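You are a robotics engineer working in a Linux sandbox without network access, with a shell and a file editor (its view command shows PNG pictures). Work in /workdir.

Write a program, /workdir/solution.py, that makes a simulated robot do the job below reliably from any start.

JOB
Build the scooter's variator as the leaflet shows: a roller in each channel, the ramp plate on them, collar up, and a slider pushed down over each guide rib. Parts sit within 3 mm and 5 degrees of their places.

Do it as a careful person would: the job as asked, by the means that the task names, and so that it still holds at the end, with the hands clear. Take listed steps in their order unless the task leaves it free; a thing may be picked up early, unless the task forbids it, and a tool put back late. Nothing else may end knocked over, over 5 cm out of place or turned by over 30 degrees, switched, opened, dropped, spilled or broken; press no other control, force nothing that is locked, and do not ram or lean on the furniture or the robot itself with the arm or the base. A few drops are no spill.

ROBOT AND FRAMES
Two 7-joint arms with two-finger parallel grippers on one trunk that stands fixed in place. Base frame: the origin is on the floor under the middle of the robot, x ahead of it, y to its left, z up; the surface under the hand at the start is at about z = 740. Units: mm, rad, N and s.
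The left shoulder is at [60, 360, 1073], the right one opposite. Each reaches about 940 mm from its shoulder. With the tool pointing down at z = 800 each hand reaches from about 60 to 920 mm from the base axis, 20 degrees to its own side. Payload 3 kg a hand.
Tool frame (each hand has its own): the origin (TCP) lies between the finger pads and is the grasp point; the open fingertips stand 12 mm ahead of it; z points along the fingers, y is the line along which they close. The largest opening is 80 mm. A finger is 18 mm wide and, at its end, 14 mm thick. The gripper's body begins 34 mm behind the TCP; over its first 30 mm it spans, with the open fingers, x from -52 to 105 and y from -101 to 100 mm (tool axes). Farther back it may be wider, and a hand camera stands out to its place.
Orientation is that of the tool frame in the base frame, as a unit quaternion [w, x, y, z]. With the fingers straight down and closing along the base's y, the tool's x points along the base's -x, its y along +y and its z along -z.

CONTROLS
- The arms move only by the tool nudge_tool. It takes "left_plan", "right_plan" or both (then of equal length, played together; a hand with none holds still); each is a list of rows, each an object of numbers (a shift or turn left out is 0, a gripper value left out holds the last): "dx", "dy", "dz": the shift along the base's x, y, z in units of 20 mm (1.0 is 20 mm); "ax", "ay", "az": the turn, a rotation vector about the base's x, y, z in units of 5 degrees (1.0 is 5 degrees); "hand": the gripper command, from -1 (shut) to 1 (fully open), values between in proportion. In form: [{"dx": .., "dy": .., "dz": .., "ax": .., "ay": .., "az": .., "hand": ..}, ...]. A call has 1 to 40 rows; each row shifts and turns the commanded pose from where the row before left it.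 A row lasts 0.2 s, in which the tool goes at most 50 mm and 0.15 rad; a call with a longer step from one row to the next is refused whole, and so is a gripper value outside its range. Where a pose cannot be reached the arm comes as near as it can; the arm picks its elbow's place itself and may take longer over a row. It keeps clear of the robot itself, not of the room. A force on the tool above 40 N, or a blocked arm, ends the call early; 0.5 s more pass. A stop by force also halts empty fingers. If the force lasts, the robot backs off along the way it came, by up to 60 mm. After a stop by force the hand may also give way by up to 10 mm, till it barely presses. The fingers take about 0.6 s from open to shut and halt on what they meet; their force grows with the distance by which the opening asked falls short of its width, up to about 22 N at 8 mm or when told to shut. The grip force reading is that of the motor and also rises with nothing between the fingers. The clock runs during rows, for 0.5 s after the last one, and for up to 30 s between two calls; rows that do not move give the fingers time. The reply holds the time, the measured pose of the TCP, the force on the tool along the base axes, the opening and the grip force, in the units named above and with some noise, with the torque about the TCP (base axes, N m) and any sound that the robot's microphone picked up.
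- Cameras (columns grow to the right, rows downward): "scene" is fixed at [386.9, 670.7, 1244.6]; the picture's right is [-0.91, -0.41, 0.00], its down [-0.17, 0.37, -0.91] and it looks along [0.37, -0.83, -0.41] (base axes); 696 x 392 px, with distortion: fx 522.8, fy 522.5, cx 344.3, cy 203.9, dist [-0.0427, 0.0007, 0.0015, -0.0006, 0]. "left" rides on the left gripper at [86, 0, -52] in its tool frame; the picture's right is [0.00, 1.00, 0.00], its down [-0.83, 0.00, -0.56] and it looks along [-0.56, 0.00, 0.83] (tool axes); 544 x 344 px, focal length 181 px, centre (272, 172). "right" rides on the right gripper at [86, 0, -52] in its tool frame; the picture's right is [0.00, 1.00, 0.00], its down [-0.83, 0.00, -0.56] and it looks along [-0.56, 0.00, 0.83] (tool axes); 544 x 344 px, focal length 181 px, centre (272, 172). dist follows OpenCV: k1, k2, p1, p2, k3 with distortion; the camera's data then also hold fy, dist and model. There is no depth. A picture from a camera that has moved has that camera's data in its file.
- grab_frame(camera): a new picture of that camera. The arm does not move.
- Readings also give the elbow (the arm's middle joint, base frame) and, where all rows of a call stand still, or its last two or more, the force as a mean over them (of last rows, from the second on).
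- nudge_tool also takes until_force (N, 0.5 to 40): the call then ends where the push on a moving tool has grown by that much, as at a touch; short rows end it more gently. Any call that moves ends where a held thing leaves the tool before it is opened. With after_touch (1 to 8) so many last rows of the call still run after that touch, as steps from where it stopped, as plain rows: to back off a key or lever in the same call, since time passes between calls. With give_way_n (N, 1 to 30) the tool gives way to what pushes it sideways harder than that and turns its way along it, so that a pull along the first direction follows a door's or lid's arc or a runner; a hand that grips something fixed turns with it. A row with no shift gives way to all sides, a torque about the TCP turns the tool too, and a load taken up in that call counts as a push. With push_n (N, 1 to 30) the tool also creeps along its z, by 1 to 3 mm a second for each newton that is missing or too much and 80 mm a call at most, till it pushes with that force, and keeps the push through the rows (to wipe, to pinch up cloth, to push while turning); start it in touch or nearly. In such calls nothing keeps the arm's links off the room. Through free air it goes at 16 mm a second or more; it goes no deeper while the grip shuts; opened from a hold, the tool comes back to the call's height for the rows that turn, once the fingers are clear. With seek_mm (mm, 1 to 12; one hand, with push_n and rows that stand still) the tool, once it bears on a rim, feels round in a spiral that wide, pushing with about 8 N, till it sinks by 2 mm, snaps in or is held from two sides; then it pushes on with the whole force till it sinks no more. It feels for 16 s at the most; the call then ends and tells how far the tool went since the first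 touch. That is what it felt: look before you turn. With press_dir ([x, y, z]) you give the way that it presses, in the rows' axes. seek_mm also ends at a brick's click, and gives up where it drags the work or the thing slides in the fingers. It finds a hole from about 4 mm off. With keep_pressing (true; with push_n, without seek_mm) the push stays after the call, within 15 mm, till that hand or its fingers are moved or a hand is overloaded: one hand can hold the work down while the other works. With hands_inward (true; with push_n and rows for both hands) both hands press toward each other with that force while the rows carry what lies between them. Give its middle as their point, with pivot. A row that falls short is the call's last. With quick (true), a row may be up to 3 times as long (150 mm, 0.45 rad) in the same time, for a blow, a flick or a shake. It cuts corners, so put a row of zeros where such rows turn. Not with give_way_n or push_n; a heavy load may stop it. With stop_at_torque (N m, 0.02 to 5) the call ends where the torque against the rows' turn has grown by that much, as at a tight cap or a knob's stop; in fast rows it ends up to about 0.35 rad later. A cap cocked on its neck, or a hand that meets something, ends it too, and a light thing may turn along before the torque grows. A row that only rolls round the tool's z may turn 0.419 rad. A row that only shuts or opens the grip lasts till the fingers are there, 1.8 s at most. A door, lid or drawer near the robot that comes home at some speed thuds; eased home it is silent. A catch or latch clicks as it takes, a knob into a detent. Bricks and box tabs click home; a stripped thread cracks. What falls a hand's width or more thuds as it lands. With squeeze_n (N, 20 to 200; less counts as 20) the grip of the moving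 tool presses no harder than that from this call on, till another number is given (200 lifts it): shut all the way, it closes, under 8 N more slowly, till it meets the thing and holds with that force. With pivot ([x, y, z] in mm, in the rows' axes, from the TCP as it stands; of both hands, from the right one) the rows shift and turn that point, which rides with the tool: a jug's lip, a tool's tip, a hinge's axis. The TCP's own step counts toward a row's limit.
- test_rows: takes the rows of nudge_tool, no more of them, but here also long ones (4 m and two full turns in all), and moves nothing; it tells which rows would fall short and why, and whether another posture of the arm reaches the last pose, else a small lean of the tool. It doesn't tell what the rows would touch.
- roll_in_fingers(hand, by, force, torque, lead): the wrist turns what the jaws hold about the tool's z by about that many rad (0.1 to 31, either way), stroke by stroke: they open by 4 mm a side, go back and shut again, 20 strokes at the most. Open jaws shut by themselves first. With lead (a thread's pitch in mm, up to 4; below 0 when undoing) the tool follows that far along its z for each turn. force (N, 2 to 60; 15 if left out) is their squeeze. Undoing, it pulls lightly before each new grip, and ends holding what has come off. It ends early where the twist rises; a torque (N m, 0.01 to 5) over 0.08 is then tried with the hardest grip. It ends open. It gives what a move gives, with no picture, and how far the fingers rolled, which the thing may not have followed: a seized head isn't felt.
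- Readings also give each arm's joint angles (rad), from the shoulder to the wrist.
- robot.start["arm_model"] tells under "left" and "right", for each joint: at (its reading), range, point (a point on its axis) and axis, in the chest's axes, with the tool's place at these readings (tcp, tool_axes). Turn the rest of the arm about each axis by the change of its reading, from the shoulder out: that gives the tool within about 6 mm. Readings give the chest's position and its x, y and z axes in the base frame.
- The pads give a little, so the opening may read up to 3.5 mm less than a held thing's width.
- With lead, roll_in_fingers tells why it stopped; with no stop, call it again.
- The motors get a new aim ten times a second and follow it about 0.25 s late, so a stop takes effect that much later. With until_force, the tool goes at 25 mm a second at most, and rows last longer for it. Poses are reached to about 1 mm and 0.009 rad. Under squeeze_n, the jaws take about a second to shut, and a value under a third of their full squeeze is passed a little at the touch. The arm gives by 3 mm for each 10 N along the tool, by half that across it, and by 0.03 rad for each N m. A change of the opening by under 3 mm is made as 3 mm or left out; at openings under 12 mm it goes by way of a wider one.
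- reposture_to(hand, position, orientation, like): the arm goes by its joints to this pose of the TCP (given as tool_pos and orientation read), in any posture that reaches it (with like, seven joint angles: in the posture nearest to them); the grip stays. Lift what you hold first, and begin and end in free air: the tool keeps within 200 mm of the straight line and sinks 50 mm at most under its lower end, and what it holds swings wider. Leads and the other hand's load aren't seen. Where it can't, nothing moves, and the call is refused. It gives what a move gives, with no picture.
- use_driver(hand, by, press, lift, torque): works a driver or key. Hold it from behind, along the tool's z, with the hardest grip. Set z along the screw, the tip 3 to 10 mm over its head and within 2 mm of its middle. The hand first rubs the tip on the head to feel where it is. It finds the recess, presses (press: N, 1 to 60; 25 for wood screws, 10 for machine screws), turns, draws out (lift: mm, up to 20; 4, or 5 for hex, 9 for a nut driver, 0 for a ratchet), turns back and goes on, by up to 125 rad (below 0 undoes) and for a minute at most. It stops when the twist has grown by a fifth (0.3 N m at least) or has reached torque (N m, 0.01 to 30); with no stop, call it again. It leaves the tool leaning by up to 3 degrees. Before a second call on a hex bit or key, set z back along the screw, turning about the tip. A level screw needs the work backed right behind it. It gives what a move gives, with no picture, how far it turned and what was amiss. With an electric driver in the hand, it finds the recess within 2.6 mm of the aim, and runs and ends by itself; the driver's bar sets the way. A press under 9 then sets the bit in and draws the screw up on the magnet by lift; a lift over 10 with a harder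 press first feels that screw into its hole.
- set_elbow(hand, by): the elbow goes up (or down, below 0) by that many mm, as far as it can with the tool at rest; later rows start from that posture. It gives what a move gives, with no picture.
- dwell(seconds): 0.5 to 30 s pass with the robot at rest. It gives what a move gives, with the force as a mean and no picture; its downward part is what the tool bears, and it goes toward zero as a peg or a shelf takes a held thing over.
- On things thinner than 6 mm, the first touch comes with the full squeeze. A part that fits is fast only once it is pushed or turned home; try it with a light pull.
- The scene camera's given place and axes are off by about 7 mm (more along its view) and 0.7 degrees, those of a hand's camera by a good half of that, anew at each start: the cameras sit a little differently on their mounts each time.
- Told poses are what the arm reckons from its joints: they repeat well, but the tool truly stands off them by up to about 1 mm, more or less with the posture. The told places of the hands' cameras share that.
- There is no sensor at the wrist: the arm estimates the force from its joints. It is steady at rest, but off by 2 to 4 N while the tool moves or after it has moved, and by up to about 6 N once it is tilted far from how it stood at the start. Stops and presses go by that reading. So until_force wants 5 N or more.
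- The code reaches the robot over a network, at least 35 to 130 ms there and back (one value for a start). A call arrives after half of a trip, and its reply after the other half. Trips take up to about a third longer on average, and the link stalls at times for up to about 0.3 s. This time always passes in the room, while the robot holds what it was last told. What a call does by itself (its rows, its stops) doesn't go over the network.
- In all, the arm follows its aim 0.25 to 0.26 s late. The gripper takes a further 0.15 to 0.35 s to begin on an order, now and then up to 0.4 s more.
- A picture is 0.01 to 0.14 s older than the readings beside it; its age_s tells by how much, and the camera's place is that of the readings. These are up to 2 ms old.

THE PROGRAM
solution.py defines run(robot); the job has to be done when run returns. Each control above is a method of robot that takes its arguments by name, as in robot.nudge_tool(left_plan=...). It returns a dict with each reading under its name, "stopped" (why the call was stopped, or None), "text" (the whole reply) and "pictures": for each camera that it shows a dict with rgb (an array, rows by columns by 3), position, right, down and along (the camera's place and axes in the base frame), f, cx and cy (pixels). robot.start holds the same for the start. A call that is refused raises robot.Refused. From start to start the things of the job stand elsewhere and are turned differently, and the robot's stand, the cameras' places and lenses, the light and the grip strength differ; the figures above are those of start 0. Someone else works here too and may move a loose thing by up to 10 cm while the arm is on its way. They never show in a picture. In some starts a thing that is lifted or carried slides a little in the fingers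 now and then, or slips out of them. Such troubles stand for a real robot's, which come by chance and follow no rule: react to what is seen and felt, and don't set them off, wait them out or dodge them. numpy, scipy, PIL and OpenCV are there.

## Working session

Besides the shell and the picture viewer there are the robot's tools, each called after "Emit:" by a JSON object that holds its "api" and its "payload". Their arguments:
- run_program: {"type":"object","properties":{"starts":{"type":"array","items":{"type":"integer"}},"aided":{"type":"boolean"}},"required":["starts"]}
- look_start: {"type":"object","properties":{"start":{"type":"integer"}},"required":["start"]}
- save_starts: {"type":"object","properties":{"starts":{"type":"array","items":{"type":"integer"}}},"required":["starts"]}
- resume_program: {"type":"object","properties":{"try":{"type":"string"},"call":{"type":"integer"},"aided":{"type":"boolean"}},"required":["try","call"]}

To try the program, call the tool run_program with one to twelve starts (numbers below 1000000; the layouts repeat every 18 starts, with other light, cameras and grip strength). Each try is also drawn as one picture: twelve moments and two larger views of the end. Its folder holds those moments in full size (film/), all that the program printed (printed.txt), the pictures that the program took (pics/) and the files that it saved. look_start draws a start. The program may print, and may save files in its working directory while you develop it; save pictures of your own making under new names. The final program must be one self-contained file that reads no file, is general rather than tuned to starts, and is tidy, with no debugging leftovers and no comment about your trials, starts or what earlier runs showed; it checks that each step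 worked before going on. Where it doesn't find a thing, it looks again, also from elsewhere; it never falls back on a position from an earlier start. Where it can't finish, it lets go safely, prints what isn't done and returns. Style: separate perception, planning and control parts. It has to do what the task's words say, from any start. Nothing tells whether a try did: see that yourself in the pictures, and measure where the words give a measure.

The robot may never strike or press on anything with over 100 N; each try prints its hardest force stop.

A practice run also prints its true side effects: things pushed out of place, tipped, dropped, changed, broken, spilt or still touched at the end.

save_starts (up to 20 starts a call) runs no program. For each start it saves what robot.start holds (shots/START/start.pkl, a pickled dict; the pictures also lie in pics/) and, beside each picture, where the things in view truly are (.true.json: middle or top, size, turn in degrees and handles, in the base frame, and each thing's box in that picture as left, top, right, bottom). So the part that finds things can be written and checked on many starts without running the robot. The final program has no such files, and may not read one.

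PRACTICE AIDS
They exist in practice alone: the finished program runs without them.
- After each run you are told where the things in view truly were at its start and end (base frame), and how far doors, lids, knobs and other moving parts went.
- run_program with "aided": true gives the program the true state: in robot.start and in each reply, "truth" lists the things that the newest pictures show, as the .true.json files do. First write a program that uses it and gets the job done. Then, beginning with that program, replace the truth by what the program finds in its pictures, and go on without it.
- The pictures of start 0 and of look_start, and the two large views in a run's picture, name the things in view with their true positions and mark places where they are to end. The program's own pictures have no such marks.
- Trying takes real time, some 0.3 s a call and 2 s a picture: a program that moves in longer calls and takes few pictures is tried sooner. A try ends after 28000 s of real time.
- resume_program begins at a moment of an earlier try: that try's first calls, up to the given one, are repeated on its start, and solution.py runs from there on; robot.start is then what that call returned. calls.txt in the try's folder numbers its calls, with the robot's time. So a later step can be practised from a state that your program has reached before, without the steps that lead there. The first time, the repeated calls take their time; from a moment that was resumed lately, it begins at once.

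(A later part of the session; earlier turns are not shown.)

```bash
cd /workdir; cat src/20_vision.py src/30_finding.py
```

```text
# --------------------------------------------------------------------------------------
# Perception: cameras and the fitting of shapes to pictures
# --------------------------------------------------------------------------------------

NOMINAL_MOUNT = shift(86.4, 0, -52.4) @ turn("y", -34.27) @ turn("z", 90)
HAND_ROW, GAMMA = 326, 2.2
FIXED = 1e-3


class View:
    """A picture of a hand camera, with the tool's pose and the opening at that moment."""

    def __init__(self, picture, tool, gap, mount, side=None):
        self.side, self.rgb = side, np.asarray(picture["rgb"])
        self.smooth = cv2.GaussianBlur(self.rgb.astype(np.float32), (0, 0), 0.6)
        self.light = cv2.GaussianBlur((self.rgb.astype(np.float32) / 100) ** GAMMA, (0, 0), 0.6)
        self.focal, self.centre = picture["f"], np.array([picture["cx"], picture["cy"]])
        self.tool, self.gap, self.mount = tool, gap, mount
        self.fingers = finger_shape(gap)

    @property
    def camera(self):
        return self.tool @ self.mount

    @property
    def eye(self):
        return self.camera[:3, 3]

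    def project(self, points):
        local = apply(inverse(self.camera), points)
        return self.centre + self.focal * local[..., :2] / np.maximum(local[..., 2:], 1e-3)

    def rays(self, pixels):
        flat = (np.asarray(pixels, float) - self.centre) / self.focal
        return np.concatenate([flat, np.ones_like(flat[..., :1])], -1) @ self.camera[:3, :3].T

    def on_level(self, pixels, z):
        """Where the rays through these pixels meet the height z."""
        rays = self.rays(pixels)
        return self.eye + rays * (z - self.eye[2]) / np.minimum(rays[..., 2:], -1e-6)

    def inside(self, pixels, border=3):
        return ((pixels[..., 0] > border) & (pixels[..., 0] < self.rgb.shape[1] - border)
                & (pixels[..., 1] > border) & (pixels[..., 1] < HAND_ROW))

    def hidden(self, points, blockers):
        """Which points lie outside the picture, or behind the fingers or a (shape, pose) of blockers."""
        out = ~self.inside(self.project(points))
        for shape, pose in [(self.fingers, self.tool), *blockers]:
            back = inverse(pose)
            out |= shape.blocks(apply(back, points), apply(back, self.eye), skin=-0.6)
        return out

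    def cover(self, things, grow=0):
        """The pixels that these (shape, pose) pairs fill."""
        mask = np.zeros(self.rgb.shape[:2], np.uint8)
        for shape, pose in things:
            for corners in shape.corners:
                corners = apply(pose, corners)
                if ((corners - self.eye) @ self.camera[:3, 2]).min() > 5:
                    outline = cv2.convexHull(np.int32((self.project(corners) - 0.5) * 16))
                    cv2.fillConvexPoly(mask, outline, 1, shift=4)
        return cv2.dilate(mask, np.ones((2 * grow + 1,) * 2, np.uint8)) > 0

    def clear(self, things=(), grow=2):
        """The pixels that show neither the hand nor these things."""
        mask = ~self.cover([(self.fingers, self.tool), *things], grow)
        mask[HAND_ROW:] = False
        return mask


def sample(image, pixels, interpolation=cv2.INTER_LINEAR):
    pixels = np.clip(pixels - 0.5, -9999, 9999).astype(np.float32)
    return cv2.remap(image, pixels[..., 0], pixels[..., 1], interpolation)


def seen_edges(view, shape, pose, blockers=()):
    """The shape's visible edge points: places, pixels, normals in the picture, lengths in pixels."""
    eye = apply(inverse(pose), view.eye)
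    points, directions, lengths = shape.edges(eye)
    places = apply(pose, points)
    if blockers is None:
        keep = view.inside(view.project(places))
    else:
        keep = ~shape.blocks(points, eye) & ~view.hidden(places, blockers)
    places, directions = places[keep], directions[keep] @ pose[:3, :3].T
    pixels = view.project(places)
    along = (view.project(places + 0.05 * directions) - pixels) / 0.05
    return places, pixels, unit(along[:, ::-1] * [-1, 1]), lengths[keep] * np.linalg.norm(along, axis=1)


def edge_profiles(view, pixels, normals, span):
    """Along each normal, in quarter pixels: the step in light, which blur does not shift, and its contrast."""
    steps = np.arange(-span - 0.75, span + 0.76, 0.25)
    line = pixels[:, None] + steps[:, None] * normals[:, None]
    across = normals[:, None, ::-1] * [-1, 1]
    light = sum(sample(view.light, line + k * across, cv2.INTER_CUBIC) for k in (-0.8, 0, 0.8)) / 3
    rise = np.linalg.norm(light[:, 4:] - light[:, :-4], axis=2) / np.sqrt(3)
    return steps[2:-2], rise, 100 / GAMMA * rise / (np.abs(light[:, 2:-2]).mean(2) + 0.02) ** 0.7


def nearest_edges(view, pixels, normals, span):
    """How far along each normal the likeliest edge lies, and how much to trust it (0 to 1)."""
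    steps, rise, contrast = edge_profiles(view, pixels, normals, span)
    peaks = (rise[:, 1:-1] >= rise[:, 2:]) & (rise[:, 1:-1] > rise[:, :-2])
    merit = peaks * np.sqrt(contrast[:, 1:-1]) * np.exp(-0.5 * (steps[1:-1] / (0.6 * span)) ** 2)
    best, rows = merit.argmax(1) + 1, np.arange(len(pixels))
    before, peak, after = (rise[rows, best + k] for k in (-1, 0, 1))
    fine = np.clip(0.125 * (before - after) / (before - 2 * peak + after - 1e-9), -0.25, 0.25)
    return steps[best] + fine, (merit.max(1) > 0) * np.clip((contrast[rows, best] - 2.5) / 9.0, 0, 1)


@dataclass
class Fit:
    pose: np.ndarray
    support: float      # the share of the visible edges that the pictures bear out
    length: float       # the length of those edges in pixels

    @property
    def merit(self):
        """Edges that are borne out count for a pose, and missing ones against it."""
        return self.length * (1 - 0.35 / max(self.support, 1e-3))


def fit_shape(shape, guess, views, freedom, spans=(4, 3, 2, 1.5, 1.5), blockers=(), frame=np.eye(4),
              start=None):
    """Moves a shape till its edges lie on those in the pictures.

    freedom tells how far it may well be from the guess: three shifts along, and three turns about,
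    the axes of frame. With blockers None, nothing counts as hidden.
    """
    pose = guess if start is None else start
    axes = frame[:3, :3]
    stiffness = 1 / np.r_[freedom[:3], np.radians(freedom[3:])] ** 2
    support = length = 0.0
    for span in spans:
        slopes, misses, trusts, lengths = [], [], [], []
        for view in views:
            places, pixels, normals, sizes = seen_edges(view, shape, pose, blockers)
            if not len(places):
                continue
            miss, trust = nearest_edges(view, pixels, normals, span)
            camera = view.camera[:3, :3]
            local = np.c_[view.focal * normals, -np.sum(normals * (pixels - view.centre), 1)]
            slope = (local / ((places - view.eye) @ camera[:, 2:])) @ camera.T
            slopes.append(np.c_[slope @ axes, np.cross(places - pose[:3, 3], slope) @ axes])
            misses.append(miss)
            trusts.append(trust)
            lengths.append(sizes)
        if not slopes:
            return Fit(pose, 0.0, 0.0)
        slope, miss, trust, sizes = map(np.concatenate, (slopes, misses, trusts, lengths))
        strayed = np.r_[(pose[:3, 3] - guess[:3, 3]) @ axes, rotation_between(guess, pose) @ axes]
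        step = np.zeros(6)
        for _ in range(6):
            weight = trust * np.minimum(sizes / 3, 1) / 0.5 ** 2
            weight = weight / (1 + ((miss - slope @ step) / (0.25 * span)) ** 2)
            step = np.linalg.solve(slope.T @ (slope * weight[:, None]) + np.diag(stiffness),
                                   slope.T @ (weight * miss) - stiffness * strayed)
        pose = shift(*(axes @ step[:3])) @ twisted(pose, axes @ step[3:])
        length = float(np.sum(sizes * trust * np.exp(-0.5 * ((miss - slope @ step) / 0.6) ** 2)))
        support = length / sizes.sum()
    return Fit(pose, support, length)


def search_shape(shape, guesses, views, reach, freedom, blockers=(), finalists=10):
    """The best fit among many guesses, each of which may be off by the reach across the level."""
    steps = np.linspace(-reach, reach, 2 * int(reach / 0.8) + 1)
    offsets = box_corners(steps, steps, [0])
    scores = np.zeros((len(guesses), len(offsets)))
    for view in views:
        across, down = (cv2.Sobel(view.smooth, -1, *order, scale=1 / 8) for order in ((1, 0), (0, 1)))
        tensor = np.dstack([(a * b).mean(-1) for a, b in ((across, across), (across, down), (down, down))])
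        tensor = cv2.GaussianBlur(tensor, (0, 0), 1.0)
        for score, guess in zip(scores, guesses):
            places, pixels, normals, sizes = seen_edges(view, shape, guess, blockers)
            if len(places):
                slides = view.project(guess[:3, 3] + offsets) - view.project(guess[:3, 3])
                xx, xy, yy = np.moveaxis(sample(tensor, pixels + slides[:, None]), -1, 0)
                (c, s) = normals.T
                lead = (xx - yy) * (c * c - s * s) + 4 * xy * c * s
                score += (np.clip(np.sqrt(np.maximum(lead, 0)) / 6, 0, 1) - 0.35) @ sizes
    fits = [fit_shape(shape, shift(*offsets[scores[i].argmax()]) @ guesses[i], views, freedom, (3, 2, 1.5, 1.5), blockers)
            for i in np.argsort(-scores.max(1))[:finalists]]
    return sorted(fits, key=lambda fit: -fit.merit)


def calibrate_mount(views):
    """The camera's true pose in the tool frame, from how the fingers appear at one opening."""
    picture = dict(rgb=np.mean([v.rgb ** GAMMA for v in views], 0) ** (1 / GAMMA), f=views[0].focal,
                   cx=views[0].centre[0], cy=views[0].centre[1])
    view = View(picture, np.eye(4), np.mean([v.gap for v in views]), NOMINAL_MOUNT)
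    fingers = Shape(2.0)
    fingers.points = apply(inverse(NOMINAL_MOUNT), view.fingers.points)
    fingers.directions = view.fingers.directions @ NOMINAL_MOUNT[:3, :3]
    fingers.lengths = view.fingers.lengths
    fits = [fit_shape(fingers, NOMINAL_MOUNT, [view], (3, 3, 5, 0.5, 0.5, 0.8), (9, 6, 4, 3), None,
                      NOMINAL_MOUNT, NOMINAL_MOUNT @ shift(*offset))
            for offset in itertools.product((-6, -2, 2, 6), (-6, -2, 2, 6), (-10, -5, 0, 5, 10))]
    best = fit_shape(fingers, NOMINAL_MOUNT, [view], (3, 3, 5, 0.5, 0.5, 0.8), (3, 2, 1.5, 1.5), None,
                     NOMINAL_MOUNT, max(fits, key=lambda fit: fit.support).pose)
    return NOMINAL_MOUNT @ inverse(best.pose) @ NOMINAL_MOUNT, best.support


# --------------------------------------------------------------------------------------
# Perception: finding things by colour in several pictures at once
# --------------------------------------------------------------------------------------

BENCH_HEIGHT = 740.0
WOOD_TONE = np.array([0.19, -0.36, 0.0])


def tones(view, board=None):
    """Per pixel the logarithms of red over green, blue over green and brightness, less the board's."""
    logs = np.log(view.smooth + 4)
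    image = np.dstack([logs[..., 0] - logs[..., 1], logs[..., 2] - logs[..., 1], logs.mean(-1)])
    if board is not None:
        grid = box_corners(*(np.linspace(-0.48, 0.48, 25) * size for size in BOARD_SIZE), [0])
        pixels = view.project(apply(board, grid))
        found = image[tuple(pixels[view.inside(pixels)].astype(int).T[::-1])]
        found = found[np.linalg.norm((found - WOOD_TONE)[:, :2], axis=1) < 0.2]
        if len(found) > 10:
            return (image - np.median(found, 0)).astype(np.float32)
    return (image - WOOD_TONE - [0, 0, np.median(image[..., 2])]).astype(np.float32)


def ramp(values, zero, one):
    return np.clip((values - zero) / (one - zero), 0, 1)


def near_tone(image, red, blue, spread):
    return ramp(np.hypot(image[..., 0] - red, image[..., 1] - blue), 1.5 * spread, spread)


def is_wood(image):
    return near_tone(image, 0, 0, 0.12)


def is_bench(image):
    return near_tone(image, -0.36, 0.13, 0.08)


def is_grey(image):
    return near_tone(image, -0.14, 0.29, 0.09)


def is_white(image):
    return is_grey(image) * ramp(image[..., 2], -0.1, 0.1)


def is_slate(image):
    return is_grey(image) * ramp(image[..., 2], -0.1, -0.3)


def is_gold(image):
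    return ramp(image[..., 1], -0.2, -0.35) * ramp(image[..., 0], -0.35, -0.2)


def is_brass(image):
    """From close by, the plate's highlights are white."""
    return np.maximum(is_gold(image), ramp(image[..., 2], 0.15, 0.3))


def is_dark(image):
    return (1 - is_gold(image)) * ramp(image[..., 2], 0.15, -0.05)


def is_green(image):
    return ramp(image[..., 0], -0.48, -0.63) * ramp(image[..., 1], 0.2, 0.1)


def is_green_or_gold(image):
    """A roller is green around a brass core, which is most of what shows when it stands on end."""
    return np.maximum(is_green(image), is_gold(image))


def stands_out(view, shape, pose):
    """Whether the pixels that this thing would fill differ from those around it, as they do even in deep shade."""
    image, inside = tones(view), view.cover([(shape, pose)]) & view.clear()
    around = view.cover([(shape, pose)], 7) & view.clear([(shape, pose)])
    return not (inside.any() and around.any()) or np.linalg.norm(
        np.median(image[inside], 0) - np.median(image[around], 0)) > 0.3


def disc(radius):
    return cv2.getStructuringElement(cv2.MORPH_ELLIPSE, (2 * int(radius) + 1,) * 2)


class Overview:
    """Several views laid over each other on a level grid, where each votes on what is there."""

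    CELL = 1.5

    def __init__(self, views, board, centre, half_size):
        self.views, self.images = views, [tones(view, board) for view in views]
        axes = [np.arange(c - half, c + half, self.CELL) for c, half in zip(centre, half_size)]
        self.places = np.stack(np.meshgrid(*axes, indexing="ij"), -1)

    def vote(self, judge, height, things=()):
        """The mean verdict on the points at this height, of the views that show them past these things."""
        points = np.dstack([self.places, np.full(self.places.shape[:2], height)])
        total, weights = 0.0, 1e-3
        for view, image in zip(self.views, self.images):
            pixels = view.project(points)
            shown = sample(view.clear(things).astype(np.float32), pixels) * view.inside(pixels)
            weight = shown * (200 / np.linalg.norm(points - view.eye, axis=-1)) ** 2
            total, weights = total + weight * judge(sample(image, pixels)), weights + weight
        return (total / weights).astype(np.float32)

    def peaks(self, votes, size, least):
        """The places, best first, where a patch of that size gets at least that mean vote."""
        kernel = disc(size / 2 / self.CELL).astype(np.float32)
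        merit = cv2.filter2D(votes, -1, kernel / kernel.sum())
        merit = cv2.GaussianBlur(merit, (0, 0), size / 8 / self.CELL)
        found = []
        while merit.max() >= least and len(found) < 20:
            best = np.unravel_index(merit.argmax(), merit.shape)
            found.append((self.places[best], float(merit[best])))
            merit[np.linalg.norm(self.places - self.places[best], axis=-1) < size + 4] = 0
        return found

    def patches(self, mask):
        """The places in each connected part of the mask, the largest first."""
        count, labels = cv2.connectedComponents(mask.astype(np.uint8))
        sizes = np.bincount(labels.ravel())
        return [self.places[labels == i] for i in 1 + np.argsort(-sizes[1:])[:40]]
```

```bash
cd /workdir; cat src/40_scene.py
```

```text
# --------------------------------------------------------------------------------------
# Perception: the work place and the parts in it
# --------------------------------------------------------------------------------------

SHAPES = {"roller": ROLLER, "plate": PLATE, "slider": SLIDER}
SEATS = {"roller": ROLLER_SEATS, "plate": [shift(z=PLATE_SEAT)], "slider": SLIDER_SEATS}
RESTS = {"roller": ROLLER_RESTS + [shift(z=CRADLE_HEIGHT)], "slider": SLIDER_RESTS}
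YAWS = {"roller": range(0, 180, 15), "plate": range(0, 120, 8), "slider": range(0, 360, 10)}
TUMBLES = {"roller": [turn("x", angle) for angle in (0, 25, 50, 90)], "slider": SLIDER_RESTS}
# How a small part shows from afar: its colour, the height and size of the patch, and the vote that it gets at least.
LOOKS = {"roller": (is_green_or_gold, 12, 12, 0.3), "slider": (is_slate, 9, 14, 0.2)}
# Points on top of a seated roller and plate, and points all over the plate's face.
ROLLER_MARKS, PLATE_MARKS = box_corners((-3, 0, 3), (-4, 0, 4), [8.6]), ring_points(25, PLATE_THICKNESS)
FACE_MARKS = np.vstack([ring_points(radius, PLATE_THICKNESS + 0.7, int(2 * radius), angle + notch, angle + 120 - notch)
                        for radius in np.arange(15.5, 43) for angle in (0, 120, 240)
                        for notch in [np.degrees(np.arcsin(7.5 / radius)) * (radius > 32.7)]])
SEAT_PLAY = {"roller": (0.5, 0.5, 0.3, 2, FIXED, 2), "plate": (1, 1, 2, 3, 3, 3), "slider": (1, 1, 1.5, 3, 3, 3)}
# How far from its seat, in mm and degrees, a seated part may seem to be, and what share of its edges may be missing.
SEAT_LIMITS = {"roller": (2.5, 10, 0.64), "plate": (2.5, 4, 0.48), "slider": (3.2, 7, 0.64)}
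LEAST_SUPPORT, GOOD_SUPPORT, LEAST_PRESENCE = 0.3, 0.55, 0.4
LEAFLET_WIDTH, LEAFLET_DEPTH, LEAFLET_HEIGHT = 420.0, 180.0, 270.0


def block(corners, at=np.eye(4)):
    """A thing of which only the bulk matters."""
    shape = Shape(10.0)
    shape.add_solid(corners)
    return shape, at


def find_board(views):
    """The board's pose; its y points away from the robot."""
    level = BENCH_HEIGHT + BOARD_THICKNESS
    overview = Overview(views, None, (780, 0), (330, 560))
    wood = cv2.morphologyEx(np.uint8(overview.vote(is_wood, level) > 0.5), cv2.MORPH_OPEN, disc(4))
    for patch in overview.patches(wood)[:3]:
        centre, size, angle = cv2.minAreaRect(np.float32(patch))
        if np.abs(np.sort(size) - sorted(BOARD_SIZE)).max() < 40:
            yaw = wrapped(angle + 90 * (size[0] > size[1]), 180) - 90
            fit = fit_shape(BOARD, shift(*centre, level) @ turn("z", yaw), views,
                            (6, 6, 3, FIXED, FIXED, 2), (7, 5, 3, 2, 2))
            if fit.support > LEAST_SUPPORT:
                return fit.pose
    raise Setback("the board is not in sight")


def find_bench(overview, board):
    """The bench, and walls that keep the hand from whatever stands beside it."""
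    top = overview.vote(lambda layer: is_bench(layer) + is_wood(layer), board[2, 3] - BOARD_THICKNESS) > 0.5
    places = overview.patches(cv2.morphologyEx(np.uint8(top), cv2.MORPH_OPEN, disc(8)))[0]
    x, y, _ = apply(inverse(board), np.c_[places, np.zeros(len(places))]).T
    front, left, right = y.min() - 4, x.min() - 4, x.max() + 4
    return [block(box_corners((left, right), (front, 800), (-60, -BOARD_THICKNESS)), board),
            *(block(box_corners(xs, (front + 150, 800), (-60, 300)), board)
              for xs in ((left - 400, left - 100), (right + 100, right + 400)))]


def find_leaflet(overview, board):
    """The leaflet's stand, as a ramp that rises from its lower edge."""
    level = board[2, 3] - BOARD_THICKNESS
    behind = (overview.places - board[:2, 3]) @ board[:2, 1] > BOARD_SIZE[1] / 2
    white = (overview.vote(is_white, level, [(BOARD, board)]) > 0.6) & behind
    patches = [patch for patch in overview.patches(cv2.morphologyEx(np.uint8(white), cv2.MORPH_OPEN, disc(2)))
               if len(patch) > 300]
    if not patches:
        return []
    hull = cv2.approxPolyDP(cv2.convexHull(np.float32(np.vstack(patches))), 3, True)[:, 0]
    start, end = max(zip(hull, np.roll(hull, -1, 0)), key=lambda edge: edge[0][1] - edge[1][1])
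    length = apart(start, end)
    half = max(length, 2 * LEAFLET_WIDTH - length) / 2 + 10
    at = shift(*(start + end) / 2, level) @ turn("z", np.degrees(np.arctan2(*(end - start)[::-1])))
    return [block(np.vstack([box_corners((-half, half), (-4, 300), [0]),
                             box_corners((-half, half), (LEAFLET_DEPTH - 4, 300), [LEAFLET_HEIGHT])]), at)]


def find_pulley(overview, board):
    for place, _ in overview.peaks(overview.vote(is_grey, board[2, 3] + 45), 2 * RIM_OUTSIDE, 0.3):
        if on_board(board, place, 0):
            guesses = [shift(*place, board[2, 3]) @ turn("z", yaw) for yaw in range(0, 120, 8)]
            fit = search_shape(PULLEY, guesses, overview.views, 8, (3, 3, 2, FIXED, FIXED, 5), finalists=5)[0]
            if fit.support > LEAST_SUPPORT:
                return fit.pose
    raise Setback("the pulley is not in sight")


def on_board(board, places, margin):
    """Whether these places lie on the board, widened by the margin."""
    local = (np.asarray(places)[..., :2] - board[:2, 3]) @ board[:2, :2]
    return np.all(np.abs(local) < np.array(BOARD_SIZE) / 2 + margin, -1)


def clearest_views(views, place, things, count=3):
    """The nearest views that show what is at this place past these things."""
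    around = place + ring_points(6, 0, 8)
    return sorted(views, key=lambda view: np.linalg.norm(view.eye - place)
                  + 1000 * view.hidden(around, things).mean())[:count]


def locate(kind, place, views, board, things):
    """The best fit of a part that rests, in any of its ways, on the board or the bench near that place."""
    floors = [board[2, 3]] * bool(on_board(board, place, 8))
    floors += [board[2, 3] - BOARD_THICKNESS] * (not on_board(board, place, -2))
    blockers = [(shape, pose) for shape, pose in things if apart(pose[:3, 3], place) < 150] + [(BOARD, board)]
    guesses = [shift(*place[:2], floor) @ turn("z", yaw) @ rest
               for floor in floors for rest in RESTS[kind] for yaw in YAWS[kind]]
    views = clearest_views(views, np.append(place[:2], floors[0] + 16), blockers)
    return search_shape(SHAPES[kind], guesses, views, 6, (2, 2, 0.5, FIXED, FIXED, 6), blockers,
                        finalists=16 if kind == "slider" else 8)[0]


def golden_disc(place, views, board, things):
    """The pose, near that place, of a disc of the plate's size that is gold inside its rim and not gold outside."""
    verdicts = []
    for view in views:
        image = tones(view, board)
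        doubtful = ~view.clear(things) | (image[..., 2] > 0.25)
        verdicts.append(cv2.GaussianBlur(np.maximum(is_gold(image), np.float32(0.5 * doubtful)), (0, 0), 1.5))
    rims = np.vstack([ring_points(PLATE_RADIUS + margin, PLATE_THICKNESS / 2, 30) for margin in (-3, 3)])
    best = np.array([[*place[:2], board[2, 3] + 30, 0, 0, 0]])
    for spread in np.geomspace(1, 0.02, 12):
        tried = np.random.normal(best[np.random.randint(len(best), size=3000)], spread * np.array([20, 20, 25, 0.5, 0.5, 0]))
        points = rims @ Rotation.from_rotvec(-tried[:, 3:]).as_matrix() + tried[:, None, :3]
        votes = sum(np.where(view.inside(pixels := view.project(points)), sample(verdict, pixels), 0.5)
                    for view, verdict in zip(views, verdicts))
        best = tried[np.argsort(votes @ np.repeat([-1, 1], 30))[:40]]
    return twisted(shift(*best[0, :3]), best[0, 3:])


def locate_plate(place, views, board, things, more_guesses=()):
    """The best fit of the plate, at any height and tilt near that place."""
    rough = golden_disc(place, views, board, things)
    views = clearest_views(views, rough[:3, 3] + 16 * UP, things)
    fit = search_shape(PLATE, [*(rough @ turn("z", yaw) for yaw in YAWS["plate"]), *more_guesses], views, 2.4,
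                       (3, 3, 3, 4, 4, 6), things, finalists=6)[0]
    if angle_between(fit.pose[:3, 2], UP) < 2:
        level = shift(*fit.pose[:3, 3]) @ turn("z", yaw_of(fit.pose))
        return fit_shape(PLATE, level, views, (2, 2, 2, FIXED, FIXED, 3), (3, 2, 1.5, 1.5), things)
    return fit


def locate_fallen(kind, place, views, terrain, things, more_guesses=()):
    """The best fit of a part that has fallen onto other things near that place, and lies there any way up."""
    guesses = np.array([shift(*(place[:2] + offset[:2])) @ turn("z", yaw) @ tumble for tumble in TUMBLES[kind]
                        for yaw in range(0, 360, 15)
                        for offset in box_corners((-3, 0, 3), (-3, 0, 3), [0])])
    guesses[:, 2, 3] -= terrain.room_under(guesses, skin_points(np.vstack(SHAPES[kind].corners), 2), 0)
    blockers = [(shape, pose) for shape, pose in things if apart(pose[:3, 3], place) < 100]
    return search_shape(SHAPES[kind], [*guesses, *more_guesses], views, 1.6, (2, 2, 2, 10, 10, 10), blockers, 24)[0]


@dataclass(eq=False)
class Part:
    kind: str
    pose: np.ndarray
    seen_by: str = None     # the hand that has seen it from close by where it now lies

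    @property
    def middle(self):
        return apply(self.pose, (0, 0, COLLAR_TOP / 2 if self.kind == "plate" else 0))


class Scene:
    """What is where: the furniture, the pulley with what is seated in it, and the loose parts."""

    def __init__(self, views):
        self.board = find_board(views)
        overview = Overview(views, self.board, self.board[:2, 3], (300, 560))
        self.pulley = find_pulley(overview, self.board)
        self.board[2, 3] = (self.board[2, 3] + self.pulley[2, 3]) / 2
        room = find_bench(overview, self.board) + find_leaflet(overview, self.board)
        heights = Terrain(room).height(overview.places, 8)
        in_reach = np.min([np.linalg.norm(overview.places - at[:2], axis=-1) for at in SHOULDERS.values()], 0) < 930
        self.open_places = in_reach * (heights < self.board[2, 3]) * cv2.erode(np.uint8(heights > 0), disc(16))
        self.ground = Terrain(room + [(BOARD, self.board)])
        self.stands, self.loose, self.seated, self.vain_places = [], [], {}, []

    def free_seats(self, kind):
        return [number for number in range(len(SEATS[kind])) if (kind, number) not in self.seated]

    def parts(self, kind):
        return [part for part in self.loose if part.kind == kind]

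    def in_pulley(self, part):
        return apart(part.middle, self.pulley[:3, 3]) < RIM_OUTSIDE and part.middle[2] > self.pulley[2, 3] + CHANNEL_FLOOR

    def missing(self, kind):
        return max(0, len(self.free_seats(kind)) - len(self.parts(kind)))

    def is_vacant(self, pose, but=None):
        return all(np.linalg.norm((pose - part.pose)[:3, 3]) > 10 for part in self.loose if part is not but)

    def assembly(self):
        return [(PULLEY, self.pulley)] + [(SHAPES[kind], self.pulley @ pose) for (kind, _), pose in self.seated.items()]

    def things(self, *without):
        return self.assembly() + self.stands + [(SHAPES[part.kind], part.pose) for part in self.loose if part not in without]

    def terrain(self, *without):
        return Terrain(self.things(*without), self.ground)

    def free_cradles(self):
        return [pose for shape, pose in self.stands if shape is CRADLE
                and all(apart(pose[:3, 3], part.pose[:3, 3]) > 20 for part in self.loose)]

    def note_stand(self, part):
        """A roller or the plate that lies above the board shows where its stand is."""
        place, height = part.pose[:3, 3], part.pose[2, 3] - self.board[2, 3]
        if part.kind == "roller" and abs(height - CRADLE_HEIGHT) < 2:
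            stand = CRADLE, part.pose
        elif part.kind == "plate" and abs(height - PLATE_STAND_HEIGHT) < 3 and angle_between(part.pose[:3, 2], UP) < 2:
            stand = block(np.vstack([ring_points(26, 0), ring_points(26, -PLATE_STAND_HEIGHT)]), part.pose)
        else:
            return
        self.stands = [other for other in self.stands if apart(other[1][:3, 3], place) > 15] + [stand]

    def find_loose(self, views):
        """Finds anew the parts on the board and the bench; a known one that does not show wants a closer look."""
        overview = Overview(views, self.board, self.board[:2, 3], (300, 560))
        level, known, self.loose = self.board[2, 3], [part for part in self.loose if not self.in_pulley(part)], []
        if self.missing("plate"):
            votes = np.maximum(*(overview.vote(is_gold, level + height) for height in (13, RIM_TOP)))
            fits = [locate_plate(place, views, self.board, self.assembly())
                    for place, _ in overview.peaks(votes * self.open_places, 80, 0.25)[:3]]
            self.adopt("plate", [(fit.support, fit.pose) for fit in fits if fit.support > LEAST_SUPPORT], known)
        beside = self.open_places * (np.linalg.norm(overview.places - self.pulley[:2, 3], axis=-1) > PEDESTAL_RADIUS + 3)
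        for kind, (judge, height, size, least) in LOOKS.items():
            if not self.missing(kind):
                continue
            screens = self.assembly() + [(SHAPES[part.kind], part.pose) for part in self.loose]
            votes = np.maximum(overview.vote(judge, level + height, screens) * on_board(self.board, overview.places, 6),
                               overview.vote(judge, level + height - BOARD_THICKNESS, screens + [(BOARD, self.board)]))
            fits = [(vote, locate(kind, place, views, self.board, screens))
                    for place, vote in overview.peaks(votes * beside, size, least)[:self.missing(kind) + 3]]
            self.adopt(kind, [(vote * fit.support, fit.pose) for vote, fit in fits], known)
        self.loose += [Part(part.kind, part.pose) for part in known
                       if self.is_vacant(part.pose) and (part.kind != "plate" or self.missing("plate"))]

    def adopt(self, kind, sightings, known):
        """Takes the likeliest of these (likelihood, pose) pairs for the parts that are missing."""
        def trust(sighting):
            return sighting[0] * 0.3 ** sum(apart(place, sighting[1][:3, 3]) < 12 for place in self.vain_places)

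        for likelihood, pose in sorted(sightings, key=trust, reverse=True):
            if self.missing(kind) and self.is_vacant(pose):
                same = [part for part in known if part.kind == kind and apart(part.pose[:3, 3], pose[:3, 3]) < 4]
                self.loose.append(same[0] if same else Part(kind, pose))
                if likelihood > LEAST_SUPPORT:
                    self.note_stand(self.loose[-1])

    def find_fallen(self, kind, views):
        """Finds parts that lie in the pulley but not in a seat: rollers before the plate is in, sliders after."""
        if (kind == "slider") != (("plate", 0) in self.seated):
            return
        judge, size = is_green_or_gold if kind == "roller" else is_dark, LOOKS[kind][2]
        overview = Overview(views, self.board, self.pulley[:2, 3], (50 + size,) * 2)
        votes = overview.vote(judge, self.pulley[2, 3] + SEATS[kind][0][2, 3] + 8,
                              [thing for thing in self.assembly() if thing[0] is SHAPES[kind]])
        votes *= np.linalg.norm(overview.places - self.pulley[:2, 3], axis=-1) < RIM_INSIDE - 2
        fits = []
        for place, _ in overview.peaks(votes, size, 0.55)[:self.missing(kind) + 3]:
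            unseated = [shift(z=z) @ self.pulley @ SEATS[kind][number] for number in self.free_seats(kind)
                        for z in range(3, 16, 2) if apart((self.pulley @ SEATS[kind][number])[:3, 3], place) < 12]
            fits.append(locate_fallen(kind, place, views, self.terrain(), self.things(), unseated))
        for fit in sorted(fits, key=lambda fit: -fit.merit):
            borne_out = (fit.support > 1.4 * LEAST_SUPPORT if kind == "roller" else
                         fit.support > LEAST_SUPPORT and self.presence(kind, fit.pose, views, self.things()) > LEAST_PRESENCE)
            if borne_out and self.missing(kind) and all(
                    np.linalg.norm((fit.pose - pose)[:3, 3]) > 10 for _, pose in self.things()):
                self.loose.append(Part(kind, fit.pose, views[0].side))

    def shown_closely(self, part, views):
        around = part.middle + ring_points(10, 0, 8)
        return all(np.linalg.norm(view.eye - part.pose[:3, 3]) < 135 and not view.hidden(around, self.things(part)).any()
                   for view in views)

    def refine(self, part, views):
        """Fits a part anew in close views, and tells whether it is still there."""
        unsure = [other for other in self.loose if other is part or not other.seen_by]
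        kind, others = part.kind, self.things(*unsure)
        if kind == "plate":
            fit = locate_plate(part.pose[:3, 3], views, self.board, others, [part.pose])
        else:
            fit = locate(kind, part.pose[:3, 3], views, self.board, others)
            if fit.support < GOOD_SUPPORT:
                tilted = locate_fallen(kind, fit.pose[:3, 3], views, self.terrain(*unsure), others)
                fit = tilted if tilted.support > fit.support + 0.12 else fit
        there = self.is_vacant(fit.pose, part) and self.bears_out(kind, fit, views, others)
        if there:
            part.pose, part.seen_by = fit.pose, views[0].side
            self.note_stand(part)
        return there

    def bears_out(self, kind, fit, views, others):
        """Whether close views show a part where this fit puts it.

        The board's edge can mimic a part's edges and a shadow its contrast, so it takes two signs.
        """
        if kind == "roller":
            marks = fit.pose[:3, 3] + box_corners(*[(-5, -2.5, 0, 2.5, 5)] * 3)
            return fit.support > GOOD_SUPPORT or self.colour_share(is_green, marks, views, []) > 0.15
        shape, judge = SHAPES[kind], is_slate if kind == "slider" else is_brass
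        return sum([fit.support > LEAST_SUPPORT, all(stands_out(view, shape, fit.pose) for view in views),
                    self.colour_share(judge, apply(fit.pose, 0.7 * shape.points), views, others) > 0.07]) >= 2

    def forget(self, part):
        """Drops a part that is not where it seemed to be; sightings near that place count for less from now on."""
        self.loose.remove(part)
        self.vain_places.append(part.pose[:3, 3])

    def confirm(self, part, views):
        """Fits a part anew in the last views before it is taken, and tells whether it can still be there."""
        shape, others = SHAPES[part.kind], self.things(part)
        views = [view for view in views if seen_edges(view, shape, part.pose, others)[3].sum()
                 > 0.6 * seen_edges(view, shape, part.pose)[3].sum()]
        if not views:
            return True
        fit = fit_shape(shape, part.pose, views, (3, 3, 2 if len(views) > 1 else 0.3, FIXED, FIXED, 4),
                        (5, 4, 3, 2, 1.5, 1.5), others)
        if fit.support > LEAST_SUPPORT:
            part.pose = fit.pose
        return fit.support > LEAST_SUPPORT or stands_out(views[0], shape, part.pose)

    def refit_pulley(self, views, covered, load=()):
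        """Fits the pulley anew, since it can turn on its post, and tells whether that worked."""
        last = moved_to(self.pulley, np.append(self.pulley[:2, 3], self.board[2, 3]))
        blockers = [thing for thing in self.things()[1:] if not (covered and thing[0] is PLATE)] + list(load)

        def best_fit(starts, rise, spans):
            return max((fit_shape(COVERED_PULLEY if covered else PULLEY, last, views, (3, 3, rise, FIXED, FIXED, 15),
                                  spans, blockers, start=start) for start in starts), key=lambda fit: fit.support)

        fit = best_fit([shift(x, y) @ last for x, y in itertools.product(range(-4, 5, 2), repeat=2)], FIXED, (4, 3, 2))
        fit = best_fit([fit.pose @ turn("z", angle) for angle in range(-30, 31, 3)], 0.7, (3, 2, 1.5))
        fit = best_fit([fit.pose], 0.7, (2, 1.5, 1.5))
        if fit.support > LEAST_SUPPORT:
            self.pulley = fit.pose
        return fit.support > LEAST_SUPPORT

    def colour_share(self, judge, marks, views, blockers):
        """How much of a colour the views show at these points."""
        votes = [judge(sample(tones(view, self.board), view.project(marks)[None]))[0, ~view.hidden(marks, blockers)]
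                 for view in views]
        return np.concatenate(votes).sum() / max(sum(map(len, votes)), len(marks) / 2)

    def presence(self, kind, pose, views, others):
        """How well the colours bear out a part at this pose in the pulley, from 0 to 1.

        An empty notch is as dark as a slider, so a slider is told by the plate that it hides.
        """
        if kind != "slider":
            judge, marks = (is_green, ROLLER_MARKS) if kind == "roller" else (is_brass, PLATE_MARKS)
            return self.colour_share(judge, apply(pose, marks), views, others)
        face, back = apply(self.pulley @ SEATS["plate"][0], FACE_MARKS), inverse(pose)
        hidden = [face[SLIDER.blocks(apply(back, face), apply(back, view.eye), skin=1.0)] for view in views]
        return max((self.colour_share(is_dark, marks, [view], others)
                    for marks, view in zip(hidden, views) if len(marks) > 6), default=0.0)

    def fit_in_seat(self, kind, number, views):
        """The fit of a part in this seat, and its presence there."""
        seat = self.pulley @ SEATS[kind][number]
        others = [(PULLEY, self.pulley)] + [(SHAPES[key[0]], self.pulley @ pose) for key, pose in self.seated.items()
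                                            if key != (kind, number)]
        return (fit_shape(SHAPES[kind], seat, views, SEAT_PLAY[kind], blockers=others, frame=seat),
                self.presence(kind, seat, views, others))

    def check_seat(self, kind, number, views):
        """Notes and tells whether a part sits well in this seat."""
        fit, presence = self.fit_in_seat(kind, number, views)
        seat = self.pulley @ SEATS[kind][number]
        flaws = (np.linalg.norm((fit.pose - seat)[:3, 3]), np.degrees(np.linalg.norm(rotation_between(seat, fit.pose))),
                 1 - fit.support)
        if presence > LEAST_PRESENCE and np.less(flaws, SEAT_LIMITS[kind]).all():
            self.seated[kind, number] = SEATS[kind][number]
        else:
            self.seated.pop((kind, number), None)
        return (kind, number) in self.seated

    def proves_seated(self, part, views):
        """Whether a plate that was taken for loose sits well in the pulley after all."""
        return (part.kind == "plate" and self.in_pulley(part) and self.refit_pulley(views, covered=True)
                and self.check_seat("plate", 0, views))

    def check_seats(self, views):
        """Checks the seats that matter: a slider holds the plate in place, and the plate hides the rollers under it."""
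        lid = self.pulley @ SEATS["plate"][0]
        self.refit_pulley(views, self.presence("plate", lid, views, [(PULLEY, self.pulley)]) > LEAST_PRESENCE)
        if any(kind == "slider" for kind, _ in self.seated) or self.check_seat("plate", 0, views):
            for number in range(len(SLIDER_SEATS)):
                self.check_seat("slider", number, views)
            return
        for number, seat in enumerate(ROLLER_SEATS):
            if self.colour_share(is_brass, apply(self.pulley @ seat, ROLLER_MARKS), views, [(PULLEY, self.pulley)]) < 0.2:
                self.check_seat("roller", number, views)
```

```bash
cd /workdir; cat src/50_planning.py
```

```text
# --------------------------------------------------------------------------------------
# Planning: reach and clearance
# --------------------------------------------------------------------------------------

SHOULDERS = {"left": np.array([60.0, 360, 1073]), "right": np.array([60.0, -360, 1073])}
TWIST_MIDDLE, TWIST_RANGE = {"left": -45.0, "right": 45.0}, 152.0
FLANGE_BACK, WRIST_OFFSET, WRIST_REACH, REACH_MARGIN = 207.0, 88.0, 719.4, 8.0
FINGERTIP, FINGER_PLAY, WIDEST = 12.0, 6.0, 80


def tool_pose(position, roll, lean=0.0, tilt=0.0):
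    """Roll is the heading that the camera looks toward, lean lowers the camera's side, and tilt one finger."""
    return shift(*position) @ turn("z", roll) @ turn("x", tilt) @ turn("y", -lean) @ np.diag([-1.0, 1, -1, 1])


def lean_of(tools):
    return np.degrees(np.arctan2(-tools[..., 2, 0], -tools[..., 2, 2]))


def flange_of(tools):
    return tools[..., :3, 3] - FLANGE_BACK * tools[..., :3, 2]


def heading_to(side, points):
    ahead = points - SHOULDERS[side]
    return np.degrees(np.arctan2(ahead[..., 1], ahead[..., 0]))


def twist_of(side, tools):
    """How far the last joint is from the middle of its range."""
    roll = np.degrees(np.arctan2(-tools[..., 0, 1], tools[..., 1, 1]))
    return wrapped(roll - heading_to(side, flange_of(tools)) - TWIST_MIDDLE[side])


def spare_reach(side, tools):
    ahead = flange_of(tools) - SHOULDERS[side]
    depth = np.sum(ahead * tools[..., :3, 2], -1)
    across = np.linalg.norm(ahead - depth[..., None] * tools[..., :3, 2], axis=-1)
    return WRIST_REACH - np.hypot(depth, across - WRIST_OFFSET)


def posture_cost(side, tools):
    """How awkward these tool poses are for an arm; infinite where it cannot take them."""
    spare, twist = spare_reach(side, tools), np.abs(twist_of(side, tools))
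    cost = np.maximum(0, 30 - spare) / 30 + np.maximum(0, twist - 120) / 30
    return np.where((spare > REACH_MARGIN) & (twist < TWIST_RANGE), cost, np.inf)


def skin_points(corners, spacing):
    """Points spread over the hull of these corners."""
    points = []
    for a, b, c in corners[ConvexHull(corners).simplices]:
        count = int(2 * np.linalg.norm([b - a, c - a, c - b], axis=1).max() / spacing) + 1
        u, v = np.nonzero(np.add.outer(np.arange(count + 1), np.arange(count + 1)) <= count)
        points.append(a + np.outer(u / count, b - a) + np.outer(v / count, c - a))
    points = np.vstack([corners, *points])
    return points[np.unique(np.round(points / spacing), axis=0, return_index=True)[1]]


def hand_body_points():
    """The palm with its cable box, the camera with its bracket, and the wrist, in the tool frame."""
    solids = ([box_corners((-17, 17), (-93, 93), [-34]), box_corners((-20, 20), (-102, 102), (-44, -100)),
               ring_points(33, -80)],
              [box_corners((-52, -20), (-16, 16), (-45, -80))],
              [box_corners((77, 90), (-16, 16), [-47]), box_corners((60, 105), (-16, 16), (-61, -80))],
              [box_corners([20], (-8, 8), (-82, -96)), box_corners([64], (-8, 8), (-65, -79))],
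              [ring_points(50, -100), ring_points(62, -150), ring_points(62, -200)])
    return np.vstack([skin_points(np.vstack(solid), spacing) for solid, spacing in zip(solids, (7, 6, 7, 7, 30))])


@functools.lru_cache(None)
def finger_points(narrowest, widest):
    """What the fingers sweep between two openings: their tips, and the rest of them."""
    inner, outer = narrowest / 2, widest / 2
    tip = skin_points(np.vstack([box_corners((-8.8, 8.8), (inner, outer + 14.6), (-6, 9.5)),
                                 box_corners((-6, 6), (inner, outer + 14.6), [FINGERTIP])]), 2.0)
    rest = skin_points(np.vstack([box_corners((-9, 9), (inner + 8, outer + 15.5), [-6]),
                                  box_corners((-10.5, 10.5), (inner + 11, outer + 25.5), (-23, -34))]), 5.0)
    return tuple(np.vstack([points, points * [1, -1, 1]]) for points in (tip, rest))


HAND_BODY = hand_body_points()


class Terrain:
    """The height of everything that stands about, on a grid of 1 mm."""

    CORNER, CELLS = np.array([250.0, -800.0]), (1000, 1600)

    def __init__(self, things, beneath=None):
        self.heights = np.zeros(self.CELLS, np.float32) if beneath is None else beneath.heights.copy()
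        self.widened = {}
        for shape, pose in things:
            for corners, planes in zip(shape.corners, shape.planes):
                self._stamp(apply(pose, corners), planes @ inverse(pose))

    def _stamp(self, corners, planes):
        low = np.clip(np.floor(corners[:, :2].min(0) - self.CORNER), 0, self.CELLS).astype(int)
        high = np.clip(np.ceil(corners[:, :2].max(0) - self.CORNER) + 1, 0, self.CELLS).astype(int)
        x, y = np.ix_(*(np.arange(a, b) + c for a, b, c in zip(low, high, self.CORNER)))
        top = np.full((x.size, y.size), corners[:, 2].max())
        bottom = np.full(top.shape, corners[:, 2].min())
        for a, b, c, d in planes:
            level = (0.3 * np.hypot(a, b) - d - a * x - b * y) / (c if abs(c) > 1e-6 else 1e-6)
            if c > -1e-6:
                top = np.minimum(top, level)
            else:
                bottom = np.maximum(bottom, level)
        patch = self.heights[low[0]:high[0], low[1]:high[1]]
        np.maximum(patch, np.where(top >= bottom, top, 0), out=patch)

    def height(self, points, radius=0):
        """The greatest height within that radius of each point."""
        if radius not in self.widened:
            disc = cv2.getStructuringElement(cv2.MORPH_ELLIPSE, (2 * radius + 1,) * 2)
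            self.widened[radius] = cv2.dilate(self.heights, disc)
        i, j = (np.clip(np.rint(points[..., k] - self.CORNER[k]), 0, self.CELLS[k] - 1).astype(int)
                for k in (0, 1))
        return self.widened[radius][i, j]

    def room_under(self, poses, points, radius):
        """How far these points, placed at each of the poses, are above the terrain."""
        rooms = [np.zeros(0)]
        for first in range(0, len(poses), 200):
            some = poses[first:first + 200]
            places = points @ np.swapaxes(some[:, :3, :3], 1, 2) + some[:, None, :3, 3]
            rooms.append((places[..., 2] - self.height(places, radius)).min(1))
        return np.concatenate(rooms)

    def room_for_hand(self, tools, narrowest, widest, radius=1, least=0.0):
        """How far the hand could go down from each pose, with that much room beside the fingertips.

        Answers below the least are only rough.
        """
        tips, fingers = finger_points(round(narrowest), round(widest))
        room = self.room_under(tools, HAND_BODY, radius + 5) - 3
        for points, more in ((fingers, 2), (tips, 0)):
            open_ones = room > least
            room[open_ones] = np.minimum(room[open_ones], self.room_under(tools[open_ones], points, radius + more))
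        return room


class HollowTerrain(Terrain):
    """The terrain as it is for what comes in from the side, and so may pass under the pulley's eaves."""

    def __init__(self, things, beneath, pulley):
        super().__init__(things, beneath)
        self.foot = pulley[:3, 3]
        self.floor = Terrain([(PEDESTAL, pulley)] + [(shape, pose) for shape, pose in things
                                                     if pose[2, 3] < self.foot[2] + EAVES_HEIGHT and shape is not PULLEY],
                             beneath)

    def height(self, points, radius=0):
        x, y, z = np.moveaxis(points - self.foot, -1, 0)
        under = z + radius + 1 < EAVES_HEIGHT - EAVES_SLOPE * np.maximum(PULLEY_RADIUS - np.hypot(x, y), 0)
        return np.where(under, self.floor.height(points, radius), super().height(points, radius))


def crossing(side, start, end):
    """Tool poses from start to end that keep the wrist in reach and its last joint in range."""
    ends = np.array([start, end])
    flanges, angles = flange_of(ends), np.c_[twist_of(side, ends), lean_of(ends), np.degrees(np.arcsin(ends[:, 2, 1]))]
    count = int(max(np.linalg.norm(flanges[1] - flanges[0]) / 30, apart(start[:3, 3], end[:3, 3]) / 30,
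                    np.abs(angles[1] - angles[0]).max() / 7)) + 1
    poses = []
    for share in np.linspace(0, 1, count + 1)[1:-1]:
        mix = np.array([1 - share, share])
        flange, (twist, lean, tilt) = mix @ flanges, mix @ angles
        pose = tool_pose(flange, heading_to(side, flange) + TWIST_MIDDLE[side] + twist, lean, tilt) @ shift(z=FLANGE_BACK)
        pose[2, 3] = mix @ ends[:, 2, 3]
        poses.append(pose)
    return np.array([start, *poses, end])


def plan_path(side, start, end, terrain, gaps, load=None, margin=10.0):
    """The poses from start to end, in one arch that is no higher than the hand and the points of its load need."""
    poses = crossing(side, start, end)
    if load is not None:
        poses[1:-1, 2, 3] = min(start[2, 3], end[2, 3])
    dense = np.array([[moved_to(near, (a + share * (b - a))[:3, 3])
                       for share, near in ((0, a), (0.33, a), (0.67, b), (1, b))] for a, b in zip(poses, poses[1:])])
    dense = dense.reshape(-1, 4, 4)
    room = terrain.room_for_hand(dense, min(gaps), max(gaps), radius=8, least=-np.inf)
    if load is not None:
        room = np.minimum(room, terrain.room_under(dense, load, 8))
    needs = np.where(room < margin, dense[:, 2, 3] + margin - room, 0).reshape(-1, 4).max(1)
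    needs = np.maximum(np.r_[needs, 0], np.r_[0, needs])
    arch = np.minimum(np.maximum.accumulate(needs), np.maximum.accumulate(needs[::-1])[::-1])
    poses[:, 2, 3] = np.maximum(poses[:, 2, 3], arch)
    return poses


def load_points(kind, held):
    """Points on a held part, in the tool frame."""
    return apply(held, skin_points(np.vstack(SHAPES[kind].corners), 8))


def camera_pose(eye, roll, lean):
    """The tool's pose that puts the camera there."""
    return tool_pose(eye, roll, lean) @ shift(*-NOMINAL_MOUNT[:3, 3])


def plan_looks(target, terrain, things, starts, gap, baseline=70.0):
    """An arm and two tool poses, side by side, from which its camera sees the target closely.

    starts holds the pose of each arm. Where no look is possible, there are no poses.
    """
    tools, costs = [], []
    for roll, lean, slant, distance in itertools.product(range(0, 360, 20), (24, 12, 0, -15, -30), (-10, 5, 22, 40, 58),
                                                         (85, 105, 135, 175)):
        if 2 <= slant - lean <= 48:
            eye = apply(shift(*target) @ turn("z", roll) @ turn("y", -slant), distance * UP)
            tools.append([camera_pose(eye, roll, lean) @ shift(y=s * baseline / 2) for s in (-1, 1)])
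            costs.append(distance / 30 + abs(lean) / 40 + abs(slant - 28) / 40)
    tools = np.array(tools)
    room = terrain.room_for_hand(tools.reshape(-1, 4, 4), gap, gap, radius=6).reshape(-1, 2).min(1)
    options = []
    for side, start in starts.items():
        detour = (np.abs(twist_of(side, tools[:, 0]) - twist_of(side, start)) / 200
                  + np.linalg.norm(tools[:, 0, :3, 3] - start[:3, 3], axis=1) / 400)
        totals = np.where(room > 8, costs, np.inf) + posture_cost(side, tools).sum(1) + detour
        options += [(total, side, pair) for total, pair in zip(totals, tools) if np.isfinite(total)]
    around, best = target + ring_points(9, -3, 6), (np.inf, None, [])
    screens = [(shape, inverse(pose)) for shape, pose in things if apart(pose[:3, 3], target) < 150]
    for total, side, pair in sorted(options, key=lambda option: option[0]):
        if total >= best[0]:
            break
        for eye in (pair @ NOMINAL_MOUNT)[:, :3, 3]:
            total += 4 * np.any([shape.blocks(apply(back, around), apply(back, eye)) for shape, back in screens], 0).mean()
        if total < best[0]:
            best = total, side, sorted(pair, key=lambda tool: apart(tool[:3, 3], starts[side][:3, 3]))
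    return best[1:]


def plan_top_view(side, start, eye, terrain, gap):
    """The pose nearest to the start that holds the camera at the eye, looking down."""
    tools = np.array([camera_pose(eye, roll, lean) for roll in range(0, 360, 15) for lean in (-15, -25, -35)])
    costs = (posture_cost(side, tools) + np.abs(twist_of(side, tools) - twist_of(side, start)) / 100
             + np.maximum(0, lean_of(tools) + 25) / 10)
    costs[terrain.room_for_hand(tools, gap, gap, radius=6) < 8] = np.inf
    if not np.isfinite(costs.min()):
        raise Setback("there is no place to look from")
    return tools[costs.argmin()]
```

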